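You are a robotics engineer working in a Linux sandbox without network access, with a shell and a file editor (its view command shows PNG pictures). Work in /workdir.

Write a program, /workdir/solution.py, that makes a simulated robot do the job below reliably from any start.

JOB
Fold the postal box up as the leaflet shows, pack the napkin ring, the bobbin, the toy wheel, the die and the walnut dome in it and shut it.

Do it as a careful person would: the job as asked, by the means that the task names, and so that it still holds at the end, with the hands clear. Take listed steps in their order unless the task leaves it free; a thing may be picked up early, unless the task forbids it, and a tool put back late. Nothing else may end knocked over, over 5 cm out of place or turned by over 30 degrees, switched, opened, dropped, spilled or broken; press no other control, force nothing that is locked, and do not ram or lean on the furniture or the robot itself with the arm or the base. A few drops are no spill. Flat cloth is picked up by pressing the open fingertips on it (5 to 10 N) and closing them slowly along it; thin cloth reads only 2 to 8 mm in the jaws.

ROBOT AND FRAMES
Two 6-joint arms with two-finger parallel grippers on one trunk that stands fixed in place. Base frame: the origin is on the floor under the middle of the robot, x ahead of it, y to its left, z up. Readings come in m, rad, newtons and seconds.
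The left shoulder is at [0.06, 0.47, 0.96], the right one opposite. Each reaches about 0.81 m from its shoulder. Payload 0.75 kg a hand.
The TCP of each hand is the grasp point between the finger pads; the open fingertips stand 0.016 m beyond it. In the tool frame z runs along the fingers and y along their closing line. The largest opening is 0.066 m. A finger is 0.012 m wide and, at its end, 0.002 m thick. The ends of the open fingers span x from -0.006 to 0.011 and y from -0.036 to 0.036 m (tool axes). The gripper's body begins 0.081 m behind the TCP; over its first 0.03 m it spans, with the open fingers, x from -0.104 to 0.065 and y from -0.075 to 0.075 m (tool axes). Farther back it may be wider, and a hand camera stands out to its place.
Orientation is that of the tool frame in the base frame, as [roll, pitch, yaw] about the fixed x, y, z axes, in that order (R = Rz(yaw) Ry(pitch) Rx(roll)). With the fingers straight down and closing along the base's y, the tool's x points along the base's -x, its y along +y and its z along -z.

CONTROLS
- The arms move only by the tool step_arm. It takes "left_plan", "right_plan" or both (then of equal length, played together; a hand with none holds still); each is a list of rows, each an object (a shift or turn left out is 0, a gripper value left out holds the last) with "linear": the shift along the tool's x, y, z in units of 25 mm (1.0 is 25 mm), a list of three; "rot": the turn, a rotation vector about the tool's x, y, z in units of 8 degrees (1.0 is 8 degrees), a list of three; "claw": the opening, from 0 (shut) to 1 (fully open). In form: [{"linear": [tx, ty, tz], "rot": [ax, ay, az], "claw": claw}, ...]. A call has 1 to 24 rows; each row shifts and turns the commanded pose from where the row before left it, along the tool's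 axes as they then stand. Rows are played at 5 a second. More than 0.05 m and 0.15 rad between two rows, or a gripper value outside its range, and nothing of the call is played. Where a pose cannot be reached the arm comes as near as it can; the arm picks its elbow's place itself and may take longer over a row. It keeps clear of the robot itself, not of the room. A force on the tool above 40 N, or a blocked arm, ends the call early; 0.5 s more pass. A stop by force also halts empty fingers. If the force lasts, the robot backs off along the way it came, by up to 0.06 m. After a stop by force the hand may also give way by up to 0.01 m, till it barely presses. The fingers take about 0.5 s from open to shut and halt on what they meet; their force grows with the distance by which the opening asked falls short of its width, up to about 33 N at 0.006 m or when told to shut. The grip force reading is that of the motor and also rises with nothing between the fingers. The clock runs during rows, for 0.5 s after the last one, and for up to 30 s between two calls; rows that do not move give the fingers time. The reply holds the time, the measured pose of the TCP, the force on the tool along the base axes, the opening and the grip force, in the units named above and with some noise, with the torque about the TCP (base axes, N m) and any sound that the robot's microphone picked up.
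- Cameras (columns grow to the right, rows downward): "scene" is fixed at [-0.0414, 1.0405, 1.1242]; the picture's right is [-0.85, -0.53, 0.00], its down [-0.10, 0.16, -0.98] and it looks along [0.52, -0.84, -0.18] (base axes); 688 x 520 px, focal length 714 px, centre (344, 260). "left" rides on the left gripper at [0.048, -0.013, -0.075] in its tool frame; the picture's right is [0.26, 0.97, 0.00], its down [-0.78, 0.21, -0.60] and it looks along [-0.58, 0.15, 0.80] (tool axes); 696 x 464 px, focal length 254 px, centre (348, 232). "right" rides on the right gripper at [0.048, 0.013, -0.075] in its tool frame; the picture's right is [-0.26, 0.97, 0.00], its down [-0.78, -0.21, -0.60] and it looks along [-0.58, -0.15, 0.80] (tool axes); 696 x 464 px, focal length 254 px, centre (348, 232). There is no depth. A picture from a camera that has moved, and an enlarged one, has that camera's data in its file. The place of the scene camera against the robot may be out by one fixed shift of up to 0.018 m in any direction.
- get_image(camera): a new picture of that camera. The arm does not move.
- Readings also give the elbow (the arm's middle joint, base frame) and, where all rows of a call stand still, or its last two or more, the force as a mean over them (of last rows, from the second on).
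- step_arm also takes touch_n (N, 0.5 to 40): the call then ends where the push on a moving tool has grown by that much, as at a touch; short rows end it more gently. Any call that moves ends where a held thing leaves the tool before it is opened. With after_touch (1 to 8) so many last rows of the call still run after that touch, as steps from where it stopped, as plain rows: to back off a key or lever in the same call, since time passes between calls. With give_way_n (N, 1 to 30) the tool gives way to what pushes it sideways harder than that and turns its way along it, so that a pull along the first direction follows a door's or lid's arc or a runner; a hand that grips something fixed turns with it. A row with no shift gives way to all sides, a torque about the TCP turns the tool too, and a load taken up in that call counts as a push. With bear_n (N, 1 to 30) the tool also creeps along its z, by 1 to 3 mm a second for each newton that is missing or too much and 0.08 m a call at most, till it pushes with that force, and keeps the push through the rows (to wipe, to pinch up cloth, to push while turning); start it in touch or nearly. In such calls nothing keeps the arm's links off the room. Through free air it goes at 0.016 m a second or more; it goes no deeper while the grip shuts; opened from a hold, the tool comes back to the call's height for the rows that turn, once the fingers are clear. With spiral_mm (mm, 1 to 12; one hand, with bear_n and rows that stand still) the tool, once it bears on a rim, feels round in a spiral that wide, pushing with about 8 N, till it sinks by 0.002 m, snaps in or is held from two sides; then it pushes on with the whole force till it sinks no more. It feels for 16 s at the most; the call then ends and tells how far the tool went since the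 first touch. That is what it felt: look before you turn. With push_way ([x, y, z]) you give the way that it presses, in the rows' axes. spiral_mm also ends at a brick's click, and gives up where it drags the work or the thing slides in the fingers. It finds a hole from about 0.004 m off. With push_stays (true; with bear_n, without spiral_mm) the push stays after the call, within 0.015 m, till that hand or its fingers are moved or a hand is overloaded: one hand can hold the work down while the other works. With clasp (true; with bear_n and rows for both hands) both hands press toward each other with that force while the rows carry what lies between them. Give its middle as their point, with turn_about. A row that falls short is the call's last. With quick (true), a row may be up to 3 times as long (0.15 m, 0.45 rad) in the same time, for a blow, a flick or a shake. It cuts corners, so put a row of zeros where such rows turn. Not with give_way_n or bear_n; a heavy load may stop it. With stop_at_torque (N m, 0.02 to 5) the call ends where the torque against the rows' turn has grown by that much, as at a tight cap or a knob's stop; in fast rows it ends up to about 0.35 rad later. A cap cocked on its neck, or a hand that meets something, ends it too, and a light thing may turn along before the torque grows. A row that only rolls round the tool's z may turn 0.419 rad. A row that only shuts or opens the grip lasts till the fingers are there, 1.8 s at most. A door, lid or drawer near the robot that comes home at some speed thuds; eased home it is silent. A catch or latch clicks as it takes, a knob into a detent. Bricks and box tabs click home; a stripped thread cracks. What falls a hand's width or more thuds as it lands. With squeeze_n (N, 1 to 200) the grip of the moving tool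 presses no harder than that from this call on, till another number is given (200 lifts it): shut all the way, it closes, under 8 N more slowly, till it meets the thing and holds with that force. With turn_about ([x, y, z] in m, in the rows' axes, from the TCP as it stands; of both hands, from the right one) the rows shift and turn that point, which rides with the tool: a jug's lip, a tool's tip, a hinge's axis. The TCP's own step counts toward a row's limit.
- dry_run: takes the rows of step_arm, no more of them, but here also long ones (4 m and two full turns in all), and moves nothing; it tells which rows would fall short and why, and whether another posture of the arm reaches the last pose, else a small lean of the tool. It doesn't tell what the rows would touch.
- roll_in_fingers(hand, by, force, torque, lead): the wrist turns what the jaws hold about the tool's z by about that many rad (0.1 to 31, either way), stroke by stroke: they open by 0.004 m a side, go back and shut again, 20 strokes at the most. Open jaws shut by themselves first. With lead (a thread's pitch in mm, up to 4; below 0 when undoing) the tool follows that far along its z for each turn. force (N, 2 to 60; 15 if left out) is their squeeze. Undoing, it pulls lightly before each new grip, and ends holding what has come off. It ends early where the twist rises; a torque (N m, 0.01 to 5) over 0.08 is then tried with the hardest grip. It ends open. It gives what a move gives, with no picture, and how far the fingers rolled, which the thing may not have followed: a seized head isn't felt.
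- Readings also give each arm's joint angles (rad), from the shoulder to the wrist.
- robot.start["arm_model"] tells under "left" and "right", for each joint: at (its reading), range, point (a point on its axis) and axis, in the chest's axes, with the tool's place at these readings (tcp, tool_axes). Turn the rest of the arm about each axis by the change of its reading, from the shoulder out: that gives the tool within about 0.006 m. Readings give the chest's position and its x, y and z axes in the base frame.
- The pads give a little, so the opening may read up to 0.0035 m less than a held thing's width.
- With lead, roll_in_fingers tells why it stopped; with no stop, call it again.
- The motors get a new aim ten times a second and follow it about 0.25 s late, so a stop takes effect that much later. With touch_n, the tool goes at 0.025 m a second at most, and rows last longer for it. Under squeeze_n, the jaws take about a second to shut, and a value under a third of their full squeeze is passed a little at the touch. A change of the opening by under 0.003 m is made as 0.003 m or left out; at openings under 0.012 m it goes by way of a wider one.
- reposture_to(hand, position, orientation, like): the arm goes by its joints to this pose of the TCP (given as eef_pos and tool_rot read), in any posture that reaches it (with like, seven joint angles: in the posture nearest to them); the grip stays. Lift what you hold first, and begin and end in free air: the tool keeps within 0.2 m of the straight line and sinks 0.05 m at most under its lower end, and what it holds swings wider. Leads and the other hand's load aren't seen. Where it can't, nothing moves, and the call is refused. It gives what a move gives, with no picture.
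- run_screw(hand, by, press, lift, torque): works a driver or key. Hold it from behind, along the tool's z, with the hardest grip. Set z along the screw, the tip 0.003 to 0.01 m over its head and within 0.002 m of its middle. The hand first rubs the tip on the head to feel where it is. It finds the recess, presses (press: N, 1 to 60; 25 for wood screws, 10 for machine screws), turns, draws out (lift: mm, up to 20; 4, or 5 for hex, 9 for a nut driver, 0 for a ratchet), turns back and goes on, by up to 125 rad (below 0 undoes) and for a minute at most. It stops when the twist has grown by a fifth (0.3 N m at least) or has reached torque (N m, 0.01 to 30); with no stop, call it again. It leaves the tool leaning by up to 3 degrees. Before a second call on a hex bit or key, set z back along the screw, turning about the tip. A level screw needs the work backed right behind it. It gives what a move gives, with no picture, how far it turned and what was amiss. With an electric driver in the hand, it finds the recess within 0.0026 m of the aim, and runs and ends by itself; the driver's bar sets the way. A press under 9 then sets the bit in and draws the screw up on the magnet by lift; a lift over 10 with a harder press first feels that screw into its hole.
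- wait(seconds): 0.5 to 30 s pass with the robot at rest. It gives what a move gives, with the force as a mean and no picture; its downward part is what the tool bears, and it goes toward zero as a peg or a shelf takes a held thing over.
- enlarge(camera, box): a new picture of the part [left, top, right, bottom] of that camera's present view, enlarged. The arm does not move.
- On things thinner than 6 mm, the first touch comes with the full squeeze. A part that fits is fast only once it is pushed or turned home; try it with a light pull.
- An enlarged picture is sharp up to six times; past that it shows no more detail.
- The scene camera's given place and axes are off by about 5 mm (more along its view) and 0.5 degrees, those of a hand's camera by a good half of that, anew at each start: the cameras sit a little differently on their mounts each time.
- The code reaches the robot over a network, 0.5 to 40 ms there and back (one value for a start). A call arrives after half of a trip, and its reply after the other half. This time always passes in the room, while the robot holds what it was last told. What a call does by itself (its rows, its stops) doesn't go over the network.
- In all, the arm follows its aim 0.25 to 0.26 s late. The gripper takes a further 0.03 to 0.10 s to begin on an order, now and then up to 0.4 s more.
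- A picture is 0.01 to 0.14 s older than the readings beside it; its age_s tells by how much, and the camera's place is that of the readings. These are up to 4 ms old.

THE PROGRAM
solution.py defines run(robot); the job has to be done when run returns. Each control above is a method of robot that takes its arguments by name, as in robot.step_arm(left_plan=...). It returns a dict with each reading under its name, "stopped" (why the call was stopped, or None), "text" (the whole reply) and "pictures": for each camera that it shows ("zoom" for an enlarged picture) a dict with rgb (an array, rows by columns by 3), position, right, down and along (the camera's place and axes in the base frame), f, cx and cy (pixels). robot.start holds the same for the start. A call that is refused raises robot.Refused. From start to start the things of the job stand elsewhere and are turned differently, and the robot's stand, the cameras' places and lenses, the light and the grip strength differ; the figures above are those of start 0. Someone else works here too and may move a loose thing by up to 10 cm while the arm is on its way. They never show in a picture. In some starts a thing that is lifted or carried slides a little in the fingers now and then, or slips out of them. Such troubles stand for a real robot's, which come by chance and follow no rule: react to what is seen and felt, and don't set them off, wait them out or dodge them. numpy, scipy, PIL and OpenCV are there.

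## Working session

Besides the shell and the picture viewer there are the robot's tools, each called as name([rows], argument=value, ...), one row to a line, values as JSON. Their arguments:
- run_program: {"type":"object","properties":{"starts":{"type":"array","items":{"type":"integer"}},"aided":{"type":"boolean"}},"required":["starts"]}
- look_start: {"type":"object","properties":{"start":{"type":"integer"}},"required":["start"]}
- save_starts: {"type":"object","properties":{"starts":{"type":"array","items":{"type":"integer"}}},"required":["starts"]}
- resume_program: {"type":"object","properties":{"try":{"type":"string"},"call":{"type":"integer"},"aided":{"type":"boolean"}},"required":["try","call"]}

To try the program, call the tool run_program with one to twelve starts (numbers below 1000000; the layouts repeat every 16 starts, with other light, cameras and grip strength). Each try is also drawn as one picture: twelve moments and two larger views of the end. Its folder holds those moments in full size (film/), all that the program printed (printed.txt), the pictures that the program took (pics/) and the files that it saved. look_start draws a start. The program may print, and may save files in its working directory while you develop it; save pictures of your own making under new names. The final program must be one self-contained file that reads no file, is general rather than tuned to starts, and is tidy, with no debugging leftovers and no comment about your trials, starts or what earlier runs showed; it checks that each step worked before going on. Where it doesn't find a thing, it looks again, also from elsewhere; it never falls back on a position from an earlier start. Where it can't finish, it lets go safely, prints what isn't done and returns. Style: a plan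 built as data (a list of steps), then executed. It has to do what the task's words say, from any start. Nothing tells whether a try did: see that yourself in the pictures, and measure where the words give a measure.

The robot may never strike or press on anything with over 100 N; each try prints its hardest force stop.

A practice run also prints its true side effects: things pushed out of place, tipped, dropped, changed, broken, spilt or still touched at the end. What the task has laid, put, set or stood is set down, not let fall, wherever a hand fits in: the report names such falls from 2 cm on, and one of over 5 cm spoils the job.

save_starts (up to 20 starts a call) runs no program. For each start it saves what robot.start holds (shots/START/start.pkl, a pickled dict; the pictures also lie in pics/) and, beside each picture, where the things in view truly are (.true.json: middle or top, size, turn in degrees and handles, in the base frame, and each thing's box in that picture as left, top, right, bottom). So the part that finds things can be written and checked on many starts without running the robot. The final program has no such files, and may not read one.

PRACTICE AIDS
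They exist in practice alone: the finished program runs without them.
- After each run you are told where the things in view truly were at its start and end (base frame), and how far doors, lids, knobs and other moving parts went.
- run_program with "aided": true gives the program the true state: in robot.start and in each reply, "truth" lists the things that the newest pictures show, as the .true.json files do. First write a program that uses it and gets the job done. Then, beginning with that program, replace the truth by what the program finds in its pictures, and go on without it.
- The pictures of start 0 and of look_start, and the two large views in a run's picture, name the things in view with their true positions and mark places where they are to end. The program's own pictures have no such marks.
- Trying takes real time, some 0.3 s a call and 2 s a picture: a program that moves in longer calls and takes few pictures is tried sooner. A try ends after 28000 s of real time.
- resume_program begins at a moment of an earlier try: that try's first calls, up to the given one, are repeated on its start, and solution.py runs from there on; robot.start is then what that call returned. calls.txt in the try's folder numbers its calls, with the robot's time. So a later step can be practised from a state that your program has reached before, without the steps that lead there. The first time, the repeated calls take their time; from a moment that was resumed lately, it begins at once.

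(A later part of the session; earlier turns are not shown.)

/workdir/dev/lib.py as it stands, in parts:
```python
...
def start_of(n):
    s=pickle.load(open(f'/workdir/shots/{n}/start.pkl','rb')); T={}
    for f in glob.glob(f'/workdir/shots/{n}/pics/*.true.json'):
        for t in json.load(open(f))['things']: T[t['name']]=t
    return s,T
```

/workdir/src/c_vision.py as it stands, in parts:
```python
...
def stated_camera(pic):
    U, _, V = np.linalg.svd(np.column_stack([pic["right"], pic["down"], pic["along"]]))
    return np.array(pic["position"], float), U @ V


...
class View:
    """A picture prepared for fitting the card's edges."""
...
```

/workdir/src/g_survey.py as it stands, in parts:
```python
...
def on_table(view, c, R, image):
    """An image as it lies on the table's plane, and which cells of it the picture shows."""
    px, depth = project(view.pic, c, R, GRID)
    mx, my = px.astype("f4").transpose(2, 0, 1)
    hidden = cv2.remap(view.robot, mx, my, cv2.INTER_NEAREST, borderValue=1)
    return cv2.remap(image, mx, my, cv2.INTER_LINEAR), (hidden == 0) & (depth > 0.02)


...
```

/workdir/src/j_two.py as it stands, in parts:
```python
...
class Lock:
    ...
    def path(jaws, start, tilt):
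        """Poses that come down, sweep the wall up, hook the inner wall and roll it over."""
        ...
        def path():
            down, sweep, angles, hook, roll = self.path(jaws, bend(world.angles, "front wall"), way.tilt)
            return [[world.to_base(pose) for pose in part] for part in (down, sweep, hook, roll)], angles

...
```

```bash
cd /workdir; cat src/l_plan.py src/m_run.py dev/lib.py dev/rig.py dev/stand.py /tmp/t4.py solution.py
```

```text
# ---------------------------------------------------------------- where the box has to lie for each step

ENOUGH = 0.15                                                   # the least score at which a way is taken


def fitness(way, hand, places, world, solids):
    """How well a hand can go a way with the box at each place; 1 is ample room in the joints and all round."""
    t, B = box_frame(places)
    fit = np.full(len(places), -1.0)
    wrists = placed(way.p - 0.2 * way.R[..., 2], t, B) - shoulder(hand)
    i = np.flatnonzero((wrists ** 2).sum(2).max(1) < 0.602 ** 2)
    if len(i):
        p, R = placed(way.p, t[i], B[i]), B[i, None] @ way.R
        q = inverse(hand, p, R)
        fit[i] = np.minimum(joint_margin(q) / 0.12, -distance(placed(way.support, t[i], B[i]), [world.table]).max(1) / 0.012)
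        p, R, q, i = (part[fit[i] > 0] for part in (p, R, q, i))
    if len(i):
        gaps = np.minimum(distance(placed(way.outline, t[i], B[i]), solids).min(1),
                          distance(link_points(hand, q, p, R), solids).min((1, 2)) - 0.035)
        fit[i] = np.minimum(fit[i], gaps / 0.015)
    return np.minimum(fit, 1.3) - way.cost


def best_ways(ways, places, world, solids):
    """For each place the best score, and the numbers of that way, of its hand and of its holder."""
    front = int(level(world.place[2]) @ (shoulder("right") - shoulder("left")) > 0)
    best, choice, holding_scores = np.full(len(places), -1.0), np.zeros((len(places), 3), int), None
    for k in np.argsort([way.cost for way in ways]):
        way = ways[k]
        for h in {None: (0, 1), "front": (front,), "back": (1 - front,)}[way.role]:
            i = np.flatnonzero(best < 1.3 - way.cost)
            score, holder = fitness(way, HANDS[h], places[i], world, solids), np.zeros(len(i), int)
            if way.role:
                if not len(way.holders):
                    continue
                if holding_scores is None:
                    holding_scores = np.array([fitness(other, HANDS[1 - h], places, world, solids)
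                                               for other in way.all_holders])
                scores = holding_scores[way.holders][:, i]
                score, holder = np.minimum(score, scores.max(0)) + 0.01 * score, way.holders[scores.argmax(0)]
            better = score > best[i]
            best[i[better]] = score[better]
            choice[i[better]] = np.column_stack([0 * holder + k, 0 * holder + h, holder])[better]
    return best, choice


def chosen(ways, choice):
    way = ways[choice[0]]
    way.hand = HANDS[choice[1]]
    if way.role:
        way.holder = way.all_holders[choice[2]]
        way.holder.hand = HANDS[1 - choice[1]]
    return way


def card_points(angles):
    """Points along the card's cut edges and over its panels, box frame."""
    frames = panel_frames(angles)
    grid = np.array(list(product(np.arange(-320, 180, 30), np.arange(-120, 121, 30)))) * MM
    return np.vstack([place_edges(frames, UP, slice(None, None, 5))[0]] + [
        grid[inside(PANELS[name]["poly"], grid)] @ R[:, :2].T + t for name, (R, t) in frames.items()])


def lying(angles, places, world):
    """How well the card lies at each place: clear of what stands round it, its base on the table."""
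    t, B = box_frame(places)
    base = np.c_[PANELS["base"]["poly"], np.zeros(4)]
    return np.minimum(distance(placed(card_points(angles), t, B), world.fixed).min(1) / 0.012,
                      -distance(placed(base, t, B), [world.table]).max(1) / 0.01)


class Planner:
    """Chooses a place of the box for each step, gets it there, and clears the things out of its way."""

    def __init__(self, world):
        self.world, self.known, self.tables = world, {}, {}
        centre, axes_of, half, _ = world.table
        along, across = (np.arange(-size + 0.08, size - 0.08, step) for size, step in zip(half, (0.025, 0.015)))
        spots = centre[:2] + np.array(list(product(along, across))) @ axes_of[:2, :2].T
        square = np.arctan2(*axes_of[1::-1, 0])
        square += np.pi * (abs(wrap(square - world.place[2])) > np.pi / 2)
        headings = {round(wrap(square + a * DEG - world.place[2]) / (4 * DEG)) for a in (-10, 0, 10)} | {0}
        places = np.array([(*spot, world.place[2] + k * 4 * DEG) for spot in spots for k in headings])
        near = np.min([np.linalg.norm(places[:, :2] - shoulder(hand)[:2], axis=1) for hand in HANDS], 0) < 0.7
        closed = {name: 90 * DEG for name in NAMES[1:]}
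        self.places = places[near & (lying(closed, places, world) > 0.5)]

    def ways(self, step, angles):
        key = type(step), step.what if not isinstance(step, Pack) else "", *(round(a / (6 * DEG)) for a in angles.values())
            self.known[key] = step.ways(angles)

    def table(self, step, angles):
        """The step's score and way at each of the places."""
        key = "pack" if isinstance(step, Pack) else step
        if key not in self.tables:
            ways, lies = self.ways(step, angles), lying(angles, self.places, self.world)
            score, choice = np.full(len(lies), -1.0), np.zeros((len(lies), 3), int)
            score[lies > 0], choice[lies > 0] = best_ways(ways, self.places[lies > 0], self.world, self.world.fixed)
            self.tables[key] = ways, angles, np.minimum(score, lies), choice
        return self.tables[key]

    def route(self, steps):
        """For each step a place of the box, the way that suits there, and the card's angles."""
        world, places = self.world, np.vstack([self.world.place, self.places])
        apart = np.linalg.norm(places[:, None, :2] - places[:, :2], axis=2)
        spin = np.abs(wrap(places[:, None, 2] - places[:, 2]))
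        moving = np.where(spin <= 1.8 * apart, 1 + 2 * apart + spin, 50) * (1 - np.eye(len(places)))
        angles, stages, go_on = world.angles, [], len(steps)
        for k, step in enumerate(steps):
            ways, planned, score, choice = self.table(step, angles)
            here = (-1.0, (0, 0, 0))
            if k <= go_on:
                ways_here = self.ways(step, angles) if k == 0 else ways
                here = [part[0] for part in best_ways(ways_here, places[:1], world, world.fixed)]
                go_on = k if here[0] < ENOUGH else go_on
            score = np.r_[here[0], score]
            stages.append((np.where(score > ENOUGH, (1.3 - score) ** 3, 20 - score), [ways_here, ways],
                           np.vstack([here[1], choice]), angles))
            angles = step.result(angles)
        value, moves = np.zeros(len(places)), []
        for step, (cost, *_) in zip(steps[::-1], stages[::-1]):
            loaded = 1 + 3 * (bool(world.packed) or any(isinstance(s, Pack) for s in steps[:steps.index(step)]))
            total = moving * loaded + (cost + value)
            value = total.min(1)
            moves.append(total.argmin(1))
        at, route = 0, []
        for move, (cost, ways, choice, angles) in zip(moves[::-1], stages):
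            at = move[at]
            route.append((places[at], ways[int(at > 0)], choice[at], angles, cost[at]))
        return route

    def taken(self, route):
        """The table's ground that the card and the low parts of the hands need along a route."""
        pts, last = [], self.world.place
        for place, ways, choice, angles, _ in route:
            way, card = chosen(ways, choice), card_points(angles)
            hands = np.vstack([w.outline for w in ([way, way.holder] if way.role else [way])])
            pts.append(placed(hands[hands[:, 2] < 0.045], *box_frame(place)))
            between = np.linspace(last, place, int(np.linalg.norm((place - last)[:2]) / 0.02) + 2)
            pts += list(placed(card[card[:, 2] < 0.04], *box_frame(between)))
            last = place
        return cKDTree(np.vstack(pts)[:, :2])

    def park(self, name, grounds, then=None):
        """Stand a thing where it is off the first of these grounds that leaves room, handy for a later place."""
        world = self.world
        centre, axes_of, half, _ = world.table
        spots = centre[:2] + np.array(list(product(*(np.arange(0.035 - h, h - 0.035, 0.015) for h in half[:2])))) @ axes_of[:2, :2].T
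        others = np.array([at[:2] for other, at in world.items.items() if other != name] + [(9, 9)])
        room = np.minimum(np.linalg.norm(spots[:, None] - others, axis=2).min(1) - 0.065,
                          distance(np.c_[spots, np.full(len(spots), TABLE + 0.02)], world.fixed) - 0.045)
        options, was = picks(world, name), world.items[name]
        for ground in grounds:
            free = spots[(room > 0) & (ground.query(spots)[0] > 0.042)]
            ease = np.zeros(len(free))
            for hand, lean in options:
                reach = joint_margin(inverse(hand, *holding(name, free, lean, YAWS[::2]))[..., None, :]).max(1, initial=0)
                ease = np.maximum(ease, np.minimum(reach / 0.12, 1) - (lean / 75) ** 2)
            handy = np.min([np.linalg.norm(free - shoulder(hand)[:2], axis=1) for hand in HANDS], 0)
            merit = np.where(ease > ENOUGH, ease - 4 * np.maximum(handy, 0.55) - np.linalg.norm(free - was[:2], axis=1), -9)
            best = None
            for k in np.argsort(-merit)[:40]:
                if merit[k] > -9 and (best is None or best[0] < 0.9):
                    choice = transport(world, name, options, free[k])
                    if choice:
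                        world.items[name] = np.r_[free[k], was[2] + choice[4] - choice[3]]
                        onward = then(name) if then else 1
                        world.items[name] = was
                        if best is None or min(choice[0] + 0.5, onward + 0.5) > best[0]:
                            best = min(choice[0] + 0.5, onward + 0.5), free[k]
            if best:
                return carry(world, name, best[1])
        raise Failed(f"there is no room to stand the {name}")

    def drag(self, to):
        """Press both fingertips on the card and slide it to a place, or as far that way as one hand can."""
        world, ways = self.world, []
        start, walls = world.place.copy(), panel_solids(world.angles, 5 * MM)
        held = [item_solid(name, np.r_[world.point_in_box(np.r_[at[:2], 0])[:2]], HALF) for name, at in world.packed.items()]
        spots = [(u, v) for u in (0, 35, -35) for v in (0, 35, -35)]
        spots += [(-180, 0), (-240, 0)] * (bend(world.angles, "back wall") < 3)
        for (u, v), yaw, lean, opening in product(spots, range(0, 360, 45), (0, 15, -15, 30, -30, 42, -42), (56, 8)):
            if opening > 8 or held:
                R = axes(-UP, level(yaw * DEG)) @ turn(Y_ * lean * DEG)
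                at = np.array([u, v, 1.5 + 4.8 * abs(sin(lean))]) * MM
                pose = at - R @ TIP, R, opening * MM
                tips = [at * [1, 1, 0] + s * R[:, 1] * opening * MM / 2 for s in (1, -1)]
                way = Way([raised(pose, 0.06), pose], (lean / 60) ** 2 + np.hypot(u + 40, v) / 900 + (opening < 56) / 4, tips)
                if way.room(walls, walls + held) > 0:
                    ways.append(way)
        across = world.table[1][:2, 1]
        sideways = np.r_[across * ((to - start)[:2] @ across), 0]
        for corner in (to, start + sideways, to - sideways):
            path = np.linspace(start, corner, 7)
            lies = lying(world.angles, path, world)
            if lies.min() > min(lies[0], lies[-1], 0.6) - 0.2 and np.linalg.norm((corner - start)[:2]) > 0.01:
                break
        else:
            path = np.linspace(start, to, 7)
        solids = world.fixed + [item_solid(*item) for item in world.items.items()]
        scores = np.array([[np.minimum.accumulate(fitness(way, hand, path, world, solids)) for hand in HANDS] for way in ways])
        merit = np.where(scores > ENOUGH, scores + np.arange(7), -1)[..., 1:]
        k, h, far = np.unravel_index(merit.argmax(), merit.shape)
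        if merit.max() < 0:
            raise Failed("no hand can slide the box")
        way, arm = ways[k], world.arms[HANDS[h]]
        world.rest(HANDS[1 - h])
        world.travel(arm.hand, world.to_base(way.pose(0)))
        world.look(arm.hand)
        if np.linalg.norm((world.place - start)[:2]) > 0.025:
            return
        start, end = world.place.copy(), path[far + 1]
        pose = world.to_base(way.pose(1))
        arm.move([raised(pose, 10 * MM)], step=12 * MM, free=True)
        arm.move([pose], step=4 * MM, rest=0)
        arm.bear(pose, 14)
        first, length = arm.tip(), np.linalg.norm((end - start)[:2])
        pull = np.r_[unit((end - start)[:2]), 0] * 5
        for part in np.array_split(np.linspace(start, end, int(length / 0.012) + 5)[1:], int(length / 0.06) + 1):
            arm.press([(t + B @ way.p[1], B @ way.R[1]) for t, B in zip(*box_frame(part))], 14, step=14 * MM, shove=pull)
            note(world, arm, "drag")
        share = (arm.tip() - first)[:2] @ (end - start)[:2] / length ** 2
        p, R = arm.pose()
        arm.move([(p + UP * 0.015, R), (p + UP * 0.08, R, OPEN)], step=15 * MM)
        world.shift(start + (end - start) * np.clip(share, 0, 1.1))
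        world.disturbed(4 * MM + 0.05 * length, 3 * DEG)
        world.inspect(arm.hand)

    def prepare(self, steps):
        """Make the first of these steps possible, and give the way to do it."""
        world = self.world
        for _ in range(14):
            route = self.route(steps)
            place, ways, choice, _, cost = route[0]
            report(world, route)
            if cost > 10:
                raise Failed("there is no place for the box where the hands can do this")
            now = self.taken(route[:1])
            in_way = [name for name, at in world.items.items() if now.query(at[:2])[0] < 0.03]
            if in_way:
                name = max(in_way, key=lambda n: max((score.max() for score, _ in picks(world, n).values()), default=0))
                self.park(name, [self.taken(route), now])
            elif (place != world.place).any():
                self.drag(place)
            else:
                return chosen(ways, choice)
        raise Failed("the box could not be brought into place")


# ---------------------------------------------------------------- the job

def make_plan():
    plan = [Fold(f"{side} side", *angles) for side in ("right", "left") for angles in ((24, 30), (55, 68), (84, 89))]
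    plan += [Ear(f"{side} {end} ear") for end in ("front", "back") for side in ("right", "left")]
    plan += [Fold("inner wall", 16, 21), Fold("inner wall", 52, 62), Fold("front wall", 13, 19), Lock()]
    plan += [Fold(name, *angles) for name, last in (("right lid wing", (88, 94)), ("left lid wing", (88, 94)),
                                                    ("lid flap", (94, 99))) for angles in ((50, 68), last)]
    return plan + [Lift(), Swing(shut=False), *map(Pack, ITEMS), Swing(shut=True)]
import sys,pickle,glob,json,time
for f in sorted(glob.glob('/workdir/src/[a-y]_*.py')): exec(compile(open(f).read(),f,'exec'))
np.set_printoptions(linewidth=200,suppress=True)
def start_of(n):
    s=pickle.load(open(f'/workdir/shots/{n}/start.pkl','rb')); T={}
    for f in glob.glob(f'/workdir/shots/{n}/pics/*.true.json'):
        for t in json.load(open(f))['things']: T[t['name']]=t
    return s,T
from lib import *
import lib
class Counted:
    """counts the robot's calls so that a try can be resumed at a mark"""
    def __init__(s,robot,n=0): s.r=robot; s.n=n; s.start=robot.start; s.Refused=robot.Refused; s.truth={}; s.clock=0
    def __getattr__(s,k):
        if k.startswith('_'): raise AttributeError(k)
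        def call(**o):
            s.n+=1; r=getattr(s.r,k)(**o); s.clock=r.get('clock',s.clock)
            if r.get('pictures'): s.truth={t['name']:t for t in r.get('truth',[])}
            for l in r['text'].split('\n'):
                if re.search('(?i)sound|microphone|click|thud|crack',l): print('   SOUND',s.n,l[:100])
            return r
        return call
LAST={}; SHOTS=[]
def tell(w):
    d={k[11:]:round(t['now']) for k,t in w.robot.truth.items() if 'now' in t}
    for k,t in w.robot.truth.items():
        if k=='postal box': d['box']=(*t['centre'][:2],t['yaw']-90,t['tilt'])
        if k in ITEMS: d[k]=(*t['centre'],t['tilt'])
    ch={k:v for k,v in d.items() if LAST.get(k,0)!=v}; LAST.update(d)
    if ch: print('   T',str(ch).replace("'",''))
_picture=World.picture
def picture(w,hand):
    pic=_picture(w,hand); n=w.robot.n
    cv2.imwrite(f'p{n:04d}.png',pic['rgb'][...,::-1]); a=w.arms[hand]
    SHOTS.append(dict(n=n,hand=hand,pic={k:v for k,v in pic.items() if k!='rgb'},cam=w.camera(hand),x=w.x.copy(),P=w.P.copy(),angles=dict(w.angles),q=a.q.copy(),width=a.width,mount=a.mount,travel=a.travel,truth=w.robot.truth,tag=getattr(w,'tag','')))
    tell(w); return pic
World.picture=picture
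def state(w):
    d={k:v for k,v in w.__dict__.items() if k not in('robot','arms')}
    return pickle.dumps((d,{h:{k:v for k,v in a.__dict__.items() if k not in('robot','errors')} for h,a in w.arms.items()},LAST))
def mark(w,extra=''):
    open(f'mark{w.robot.n}.pkl','wb').write(state(w)); print('MARK',w.robot.n,f'{w.robot.clock:.0f}s',extra); done()
def begin(robot,run=None,call=0):
    sys.stdout=open('out.txt','w',buffering=1)
    w=World(Counted(robot,call))
    if run:
        d,arms,last=pickle.load(open(glob.glob(f'/workdir/runs/{run}_*/mark{call}.pkl')[0],'rb'))
        w.x[:]=d.pop('x'); w.__dict__.update(d); LAST.update(last)
        for h,a in w.arms.items(): a.__dict__.update(arms[h])
    return w
def done(): pickle.dump(SHOTS,open('shots.pkl','wb'))
"""stand-ins from the truth, for offline work"""
from lib import *
def room_from_truth(w,T):
    square=T['postal box']['yaw']>160
    a=(90 if square else 45)*DEG; B=turn(UP*a)
    s0,s1,d0,d1=(-.72,.36,.41,.89) if square else (-.53,.55,.225,.705)
    o=np.zeros(3)
    w.table=block((s0,-d1,.5),(s1,-d0,1),B)
    L=T.get('leaflet') or (dict(centre=[.805,-.185],yaw=-90) if square else dict(centre=[.42,-.425],yaw=-135))
    y=(L['yaw']+180)*DEG; A=turn(UP*y); foot=np.r_[L['centre'][:2],TABLE]+A[:,1]*.0965
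    w.fixed=list(ROBOT)+[block((-2,-d1-1,0),(2,-d1,3),B),block((s1+.01,-d1,0),(s1+1,-d0,TABLE+.11),B),block((-.21,-.15,0),(.21,0,.31),A@turn(X_*32*DEG),foot)]
    w.items={k:np.r_[T[k]['centre'][:2],T[k]['yaw']*DEG] for k in ITEMS}
    t=T['postal box']; w.place[:]=*t['centre'][:2],(t['yaw']-90)*DEG
def offline(n):
    s,T=start_of(n)
    class R: start=s
    w=World(R); room_from_truth(w,T); return w
import sys; sys.path.insert(0,'/workdir/dev')
from stand import *
for n in map(int,sys.argv[1:]):
    w=offline(n); P=Planner(w); plan=make_plan(); print('start',n,len(P.places),w.place); t0=time.time(); ang=w.angles
    for s in plan:
        t=time.time(); ways=P.ways(s,ang); t1=time.time(); sc=P.table(s,ang)[2]; ang=s.result(ang); s.info=f'{len(ways):3d} ways {t1-t:.1f}s {time.time()-t1:.1f}s  ok {(sc>.3).sum():3d} max {sc.max():.2f}'
    t=time.time(); r=P.route(plan); print('time',t-t0,time.time()-t); B=w.table[1]
    for s,(pl,ways,ch,a,c) in zip(plan,r):
        way=chosen(ways,ch); print(f'{s.what[:34]:34s}',s.info,'| s,d',(pl[:2]@B[:2,:2]*[1,-1]).round(3),round(pl[2]/DEG),way.hand,f'cost {way.cost:.2f} score {1.3-c**(1/3):.2f}')
import sys; sys.path.insert(0,'/workdir/dev')
from rig import *
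def run(robot):
    w=begin(robot); pics=robot.start['pictures']
    for h,a in w.arms.items(): a.mount,g=fit_mount(pics[h],h,a.width); print(h,g)
    ev=sum(card_map(View(p),*stated_camera(p)) for p in pics.values())
    sc,pl=search_box(np.clip(ev,-1,1),{},np.array([0,0,100.]),np.array([.3,0,0]),np.arange(0,360,4)*DEG,.8)
    w.place[:]=pl; w.disturbed(.02,.1); w.fixed.append(block((.18,-1,.7),(1.2,1,1.005)))
    try:
        h,pose=w.vantage(box_frame(pl)[0],.42,hands=['right']); w.travel(h,pose); v=View(w.picture(h))
        ev=ev*.3+card_map(v,*w.camera(h)); sc,pl=search_box(np.clip(ev,-1,1),{},np.array([0,0,100.]),np.array([.3,0,0]),np.arange(0,360,4)*DEG,.8); w.place[:]=pl; print(sc,pl)
        for u,vv in ((-.05,0),(-.1,-.2),(.3,-.15),(.3,.1),(-.1,.15),(.1,0),(.45,0)):
            t,B=box_frame(w.place); hands=['left'] if (u,vv) in((.1,0),(.45,0)) else ['right']
            h,pose=w.vantage(t+B@(u,vv,0),.44,hands=hands,across=B[:,0])
            if h is None: print('no vantage',u,vv); continue
            w.rest(HANDS[h=='left']); w.travel(h,pose); v=View(w.picture(h)); f=w.fit(h,v)
            if f: 
                print(h,u,vv,len(f['good']),f['good'].mean().round(2),(f['x'][:3]*1e3).round(1))
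                if f['good'].mean()>.6 and len(f['good'])>60: w.take_in(f); print(w.place[:2].round(3),round(w.place[2]/DEG,1))
            SHOTS[-1]['cam2']=w.camera(h)
    except Failed as e: print('FAILED',e)
    finally: done()
```

```bash
cd /workdir; ls runs | tail -20; ls runs/063*/ | head -40; cat dev/mont.py; python3 -c "
import pickle
s=pickle.load(open('shots/1/start.pkl','rb')); print(s.keys()); print({k:v for k,v in s['pictures']['scene'].items() if k!='rgb'})
"; cat shots/1/pics/*scene.true.json | head -c 3000
```

```text
049_start14
050_start14
051_start14
052_start14
053_start14
054_start14
055_start14
056_start14
057_start14
058_start14
059_start14
060_start14
061_start14
062_start14
063_start0
063_start1
063_start11
063_start13
063_start5
063_start8
runs/063_start0/:
calls.txt
film
film.png
out.txt
p0002.png
p0005.png
p0007.png
p0009.png
p0011.png
p0015.png
p0017.png
pics
printed.txt
shots.pkl
solution.py

runs/063_start1/:
calls.txt
film
film.png
out.txt
p0002.png
p0005.png
p0007.png
pics
printed.txt
shots.pkl
solution.py

runs/063_start11/:
calls.txt
film
film.png
out.txt
p0002.png
p0005.png
p0007.png
pics
printed.txt
import sys,glob
from PIL import Image, ImageDraw
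def mont(files,out,cols=2,scale=1.0):
    ims=[Image.open(f).convert('RGB') for f in files]
    w=int(max(i.width for i in ims)*scale); h=int(max(i.height for i in ims)*scale)
    W=Image.new('RGB',(w*cols,h*((len(ims)+cols-1)//cols)))
    for k,(i,f) in enumerate(zip(ims,files)):
        i=i.resize((int(i.width*scale),int(i.height*scale)),Image.LANCZOS)
        ImageDraw.Draw(i).text((3,3),f.split('/')[-1],fill=(255,255,0))
        W.paste(i,((k%cols)*w,(k//cols)*h))
    W.save(out)
if __name__=='__main__':
    mont(sys.argv[4:],sys.argv[1],int(sys.argv[2]),float(sys.argv[3]))
dict_keys(['stopped', 'text', 'clock', 'left_eef_pos', 'left_tool_rot', 'left_force', 'left_wrist_torque', 'left_grip_width', 'left_finger_force', 'left_joint angles', 'left_elbow', 'right_eef_pos', 'right_tool_rot', 'right_force', 'right_wrist_torque', 'right_grip_width', 'right_finger_force', 'right_joint angles', 'right_elbow', 'chest position', 'chest axes', 'pictures', 'arm_model'])
{'position': array([0.66  , 0.9965, 1.2125]), 'right': array([-0.9212,  0.3891,  0.    ]), 'down': array([ 0.1062,  0.2514, -0.962 ]), 'along': array([-0.3744, -0.8862, -0.2729]), 'f': 714.3, 'cx': 344.0, 'cy': 260.0, 'age_s': 0.093}
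{"time_s": 0.0, "things": [{"name": "postal box", "centre": [0.262, -0.194, 0.741], "size": [0.163, 0.173, 0.003], "yaw": 120.0, "tilt": 0, "foot_top_z": [0.74, 0.743], "box": [224, 298, 352, 343]}, {"name": "napkin ring", "centre": [0.415, 0.015, 0.754], "size": [0.042, 0.042, 0.028], "yaw": -128.0, "tilt": 0, "foot_top_z": [0.74, 0.768], "box": [221, 356, 249, 384]}, {"name": "postal box inside", "top": [0.26, -0.195, 0.743], "size": [0.136, 0.136], "yaw": 120.0}, {"name": "bobbin", "centre": [0.496, 0.049, 0.756], "size": [0.034, 0.034, 0.032], "yaw": -125.0, "tilt": 0, "foot_top_z": [0.74, 0.772], "box": [173, 371, 198, 402]}, {"name": "toy wheel", "centre": [0.463, -0.054, 0.75], "size": [0.041, 0.041, 0.02], "yaw": -127.0, "tilt": 0, "foot_top_z": [0.74, 0.76], "box": [181, 350, 208, 370]}, {"name": "die", "centre": [0.575, -0.016, 0.755], "size": [0.03, 0.03, 0.03], "yaw": -102.0, "tilt": 0, "foot_top_z": [0.74, 0.77], "box": [111, 364, 135, 391]}, {"name": "walnut dome", "centre": [0.571, -0.095, 0.754], "size": [0.04, 0.04, 0.028], "yaw": -138.0, "tilt": 0, "foot_top_z": [0.74, 0.768], "box": [107, 348, 134, 370]}, {"name": "postal box front wall", "centre": [0.356, -0.141, 0.741], "moves": "turns", "axis": [0.49, -0.87, 0.0], "pivot": [0.337, -0.152, 0.741], "now": -0.0, "shut_open": [90.0, 0.0], "box": [205, 322, 291, 352]}, {"name": "postal box left front ear", "centre": [0.408, -0.229, 0.741], "handles": [[0.422, -0.211, 0.741]], "moves": "turns", "axis": [0.49, -0.87, 0.0], "pivot": [0.385, -0.243, 0.741], "now": -0.0, "shut_open": [90.0, 0.0], "box": [190, 316, 224, 331]}, {"name": "postal box wall top", "centre": [0.377, -0.129, 0.741], "moves": "turns", "axis": [0.49, -0.87, 0.0], "pivot": [0.374, -0.13, 0.741], "now": -0.0, "shut_open": [90.0, 0.0], "box":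 [204, 329, 271, 352]}, {"name": "postal box inner wall", "centre": [0.399, -0.116, 0.741], "handles": [[0.41, -0.11, 0.741]], "moves": "turns", "axis": [0.49, -0.87, 0.0], "pivot": [0.38, -0.127, 0.741], "now": 0.0, "shut_open": [90.0, 0.0], "box": [187, 330, 269, 360]}, {"name": "leaflet", "centre": [0.423, -0.413, 0.873], "size": [0.42, 0.193, 0.265], "yaw": -132.0, "tilt": 0, "foot_top_z": [0.74, 1.005], "box": [71, 152, 267, 337]}, {"name": "postal box left side", "centre": [0.313, -0.284, 0.741], "moves": "turns", "axis": [-0.87, -0.49, 0.0], "pivot": [0.302, -0.265, 0.741], "now": 0.0, "shut_open": [90.0, 0.0], "box": [210, 294, 286, 321]}, {"name": "postal box right front ear", "centre": [0.306, -0.05, 0.741], "handles": [[0.327, -0.044, 0.741]], "moves": "turns", "axis": [0.49, -0.87, 0.0], "pivot": [0.282, -0.063, 0.741], "now": -0.0, "shut_open": [90.0, 0.0], "box": [270, 343, 310, 359]}, {"name": "postal box right side", "centre": [0.21, -0.105, 0.741], "moves": "turns", "axis": [0.87, 0.49, 0.0], "pivot": [0.221, -0.124, 0.741], "now": 0.0, "shut_open": [90.0, 0.0], "box": [292, 316, 363, 350]}, {"name": "postal box left back ear", "centre": [0.219, -0.337, 0.741],
```

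```bash
cd /workdir; python3 dev/mont.py /tmp/m.png 3 0.9 shots/1/pics/*scene.png shots/1/pics/*left.png shots/1/pics/*right.png shots/0/pics/*scene.png shots/0/pics/*left.png shots/0/pics/*right.png
```

```text
(no output)
```

View /tmp/m.png

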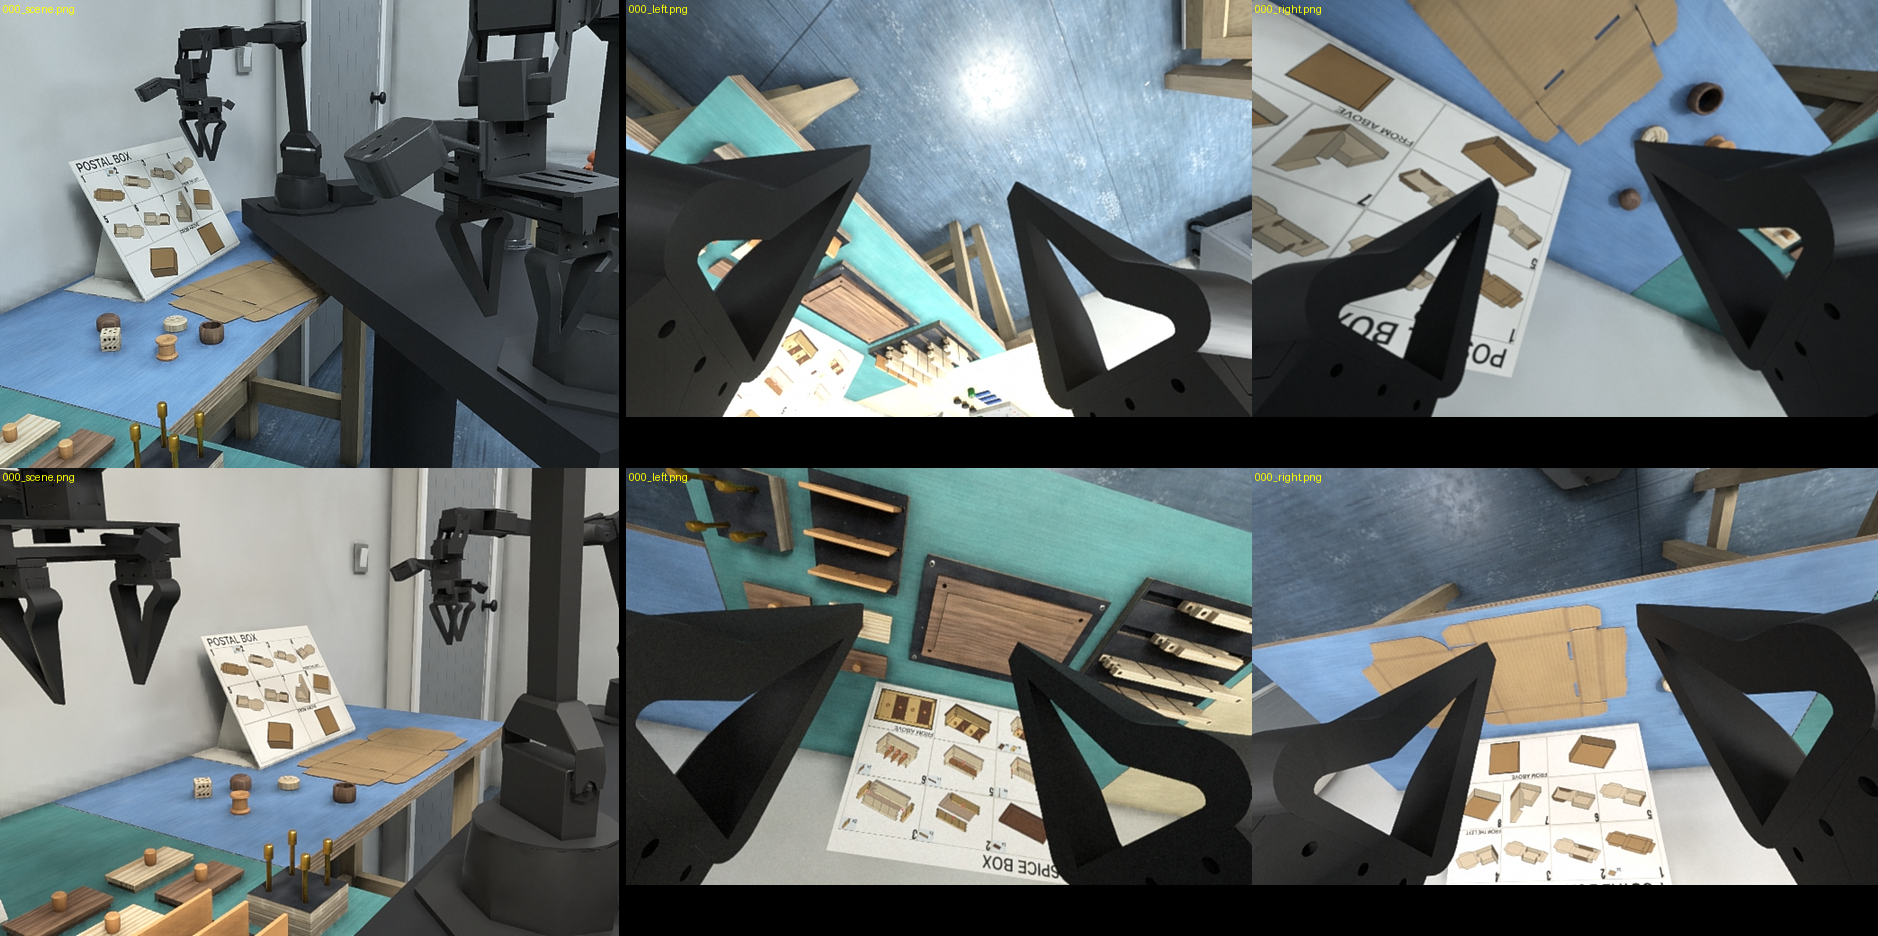

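```bash
cd /workdir; for r in 057 058 059 060 061 062; do echo $r $(ls runs/${r}_start14/*.png | wc -l) $(ls runs/${r}_start14/pics | wc -l); done; ls runs/061_start14 | head -60 | tr '\n' ' '; ls runs/062_start14 | tr '\n' ' '
```

```text
057 5 50
058 2 18
059 5 60
060 5 42
061 12 58
062 6 90
calls.txt film film.png joints.pkl log.pkl mark511.pkl mark521.pkl mark556.pkl out.txt pics printed.txt solution.py state.pkl v001_h.png v002_h.png v003_h.png v004_h.png v005_h.png v006_h.png v007_h.png v008_s.png v009_s.png v010_s.png v011_s.png calls.txt film film.png joints.pkl log.pkl mark108.pkl mark146.pkl mark46.pkl mark72.pkl mark93.pkl out.txt pics printed.txt solution.py state.pkl v001_h.png v002_h.png v003_h.png v004_h.png v005_h.png 
```

```bash
cd /workdir; python3 dev/mont.py /tmp/m.png 3 0.8 runs/061_start14/v00[1-7]_h.png runs/062_start14/v00[1-5]_h.png
```

```text
(no output)
```

View /tmp/m.png

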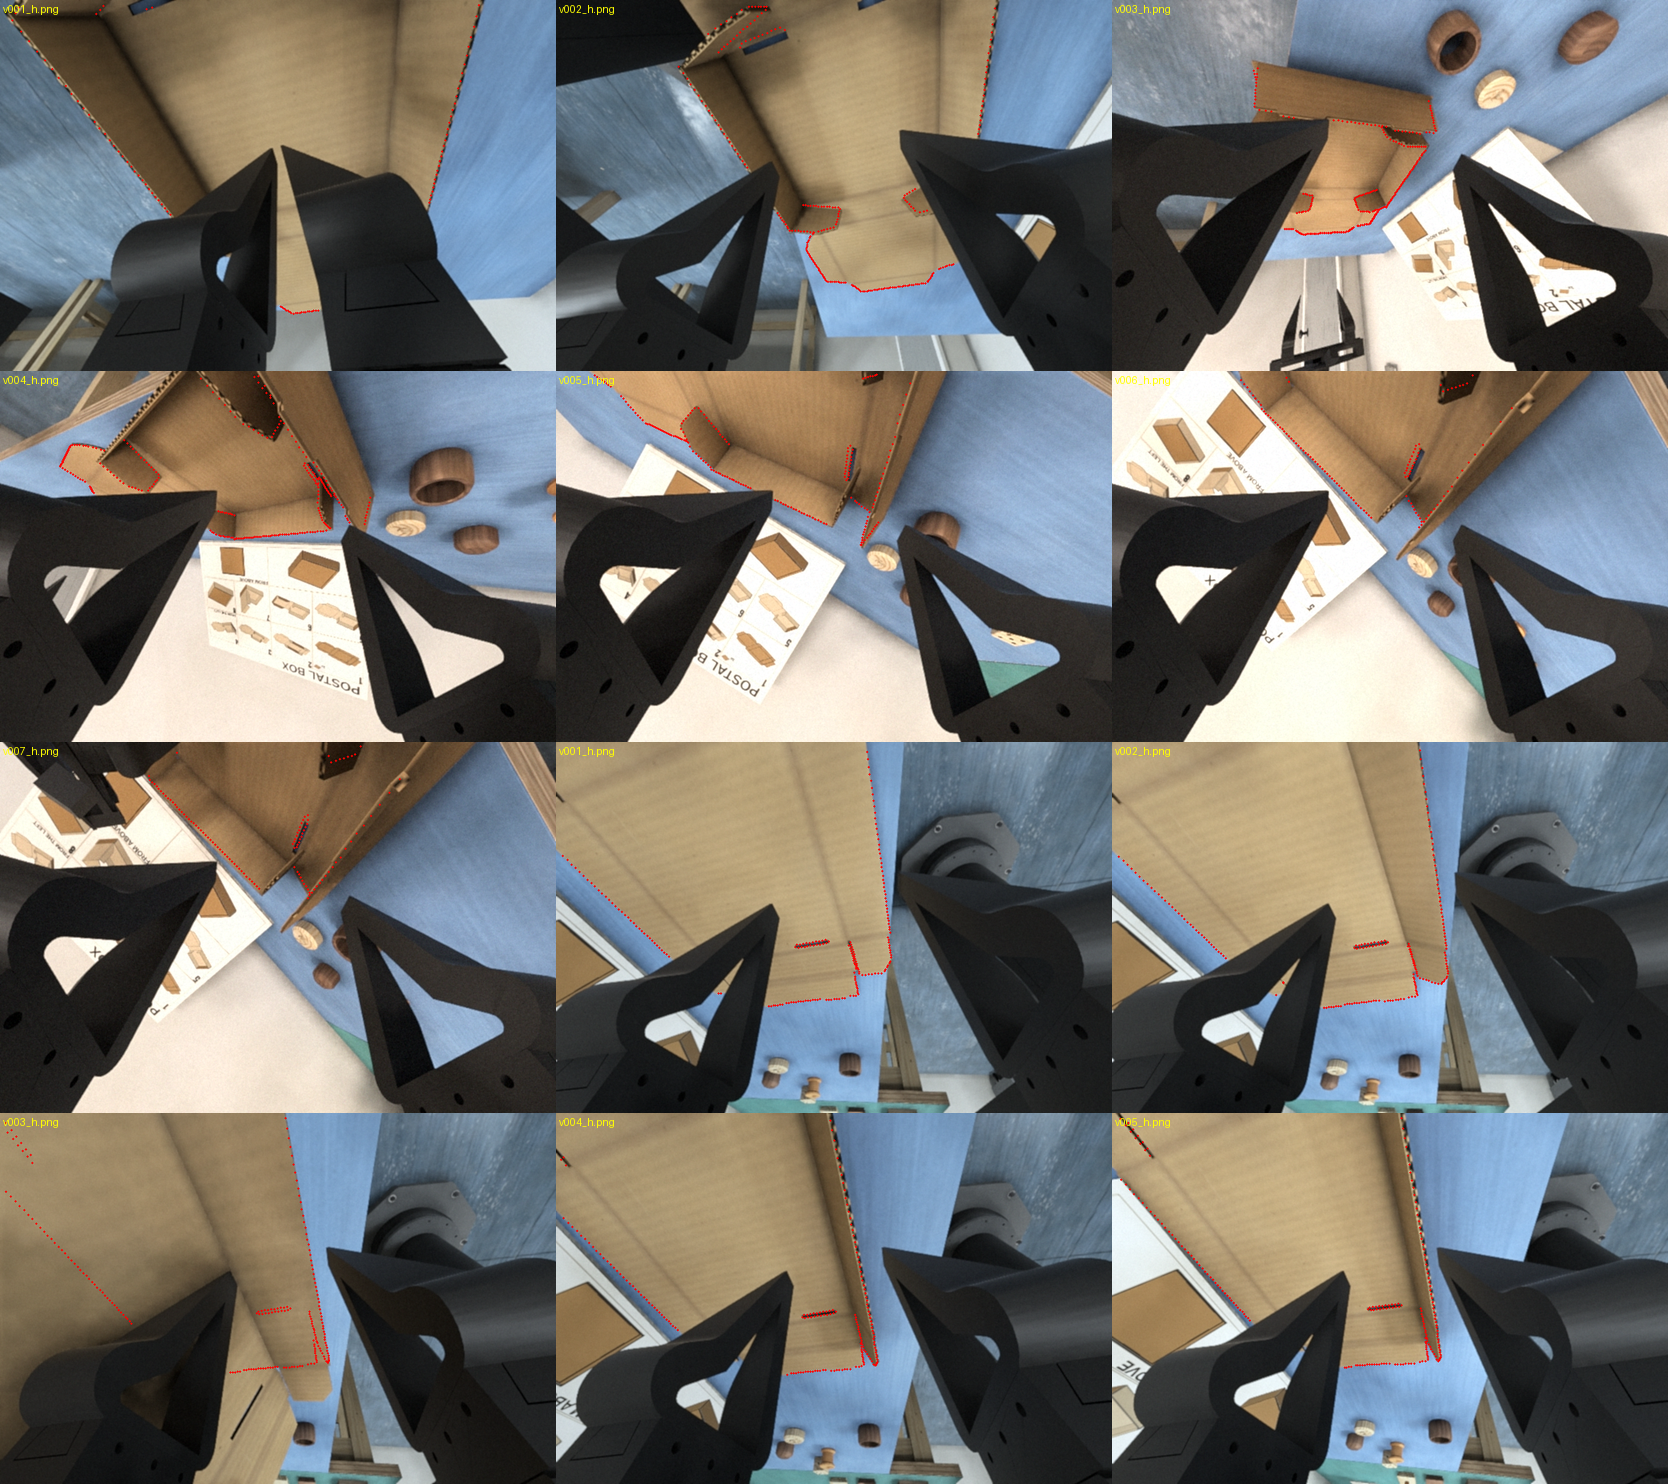

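```bash
cd /workdir; cat > /tmp/o1.py <<'E'
import sys; sys.path.insert(0,'/workdir/dev')
from stand import *
rows=[]
for n in (0,1,5,8):
    d=glob.glob(f'runs/063_start{n}')[0]; S=pickle.load(open(d+'/shots.pkl','rb')); s,T=start_of(n); row=[]
    pics=[(s['pictures']['scene'],stated_camera(s['pictures']['scene']))]
    for sh in S[:4]:
        pics.append((dict(sh['pic'],rgb=cv2.imread(f"{d}/p{sh['n']:04d}.png")[...,::-1].copy()),sh.get('cam2',sh['cam'])))
    for p,cam in pics:
        v=View(p); im,seen=on_table(v,*cam,p['rgb']); row.append((im*seen[...,None])[::-1,::-1][20:,40:-30])
    row+=[row[0]*0]*(5-len(row)); rows.append(np.hstack(row))
cv2.imwrite('/tmp/m.png',np.vstack(rows)[...,::-1])
E
python3 /tmp/o1.py
```

```text
(no output)
```

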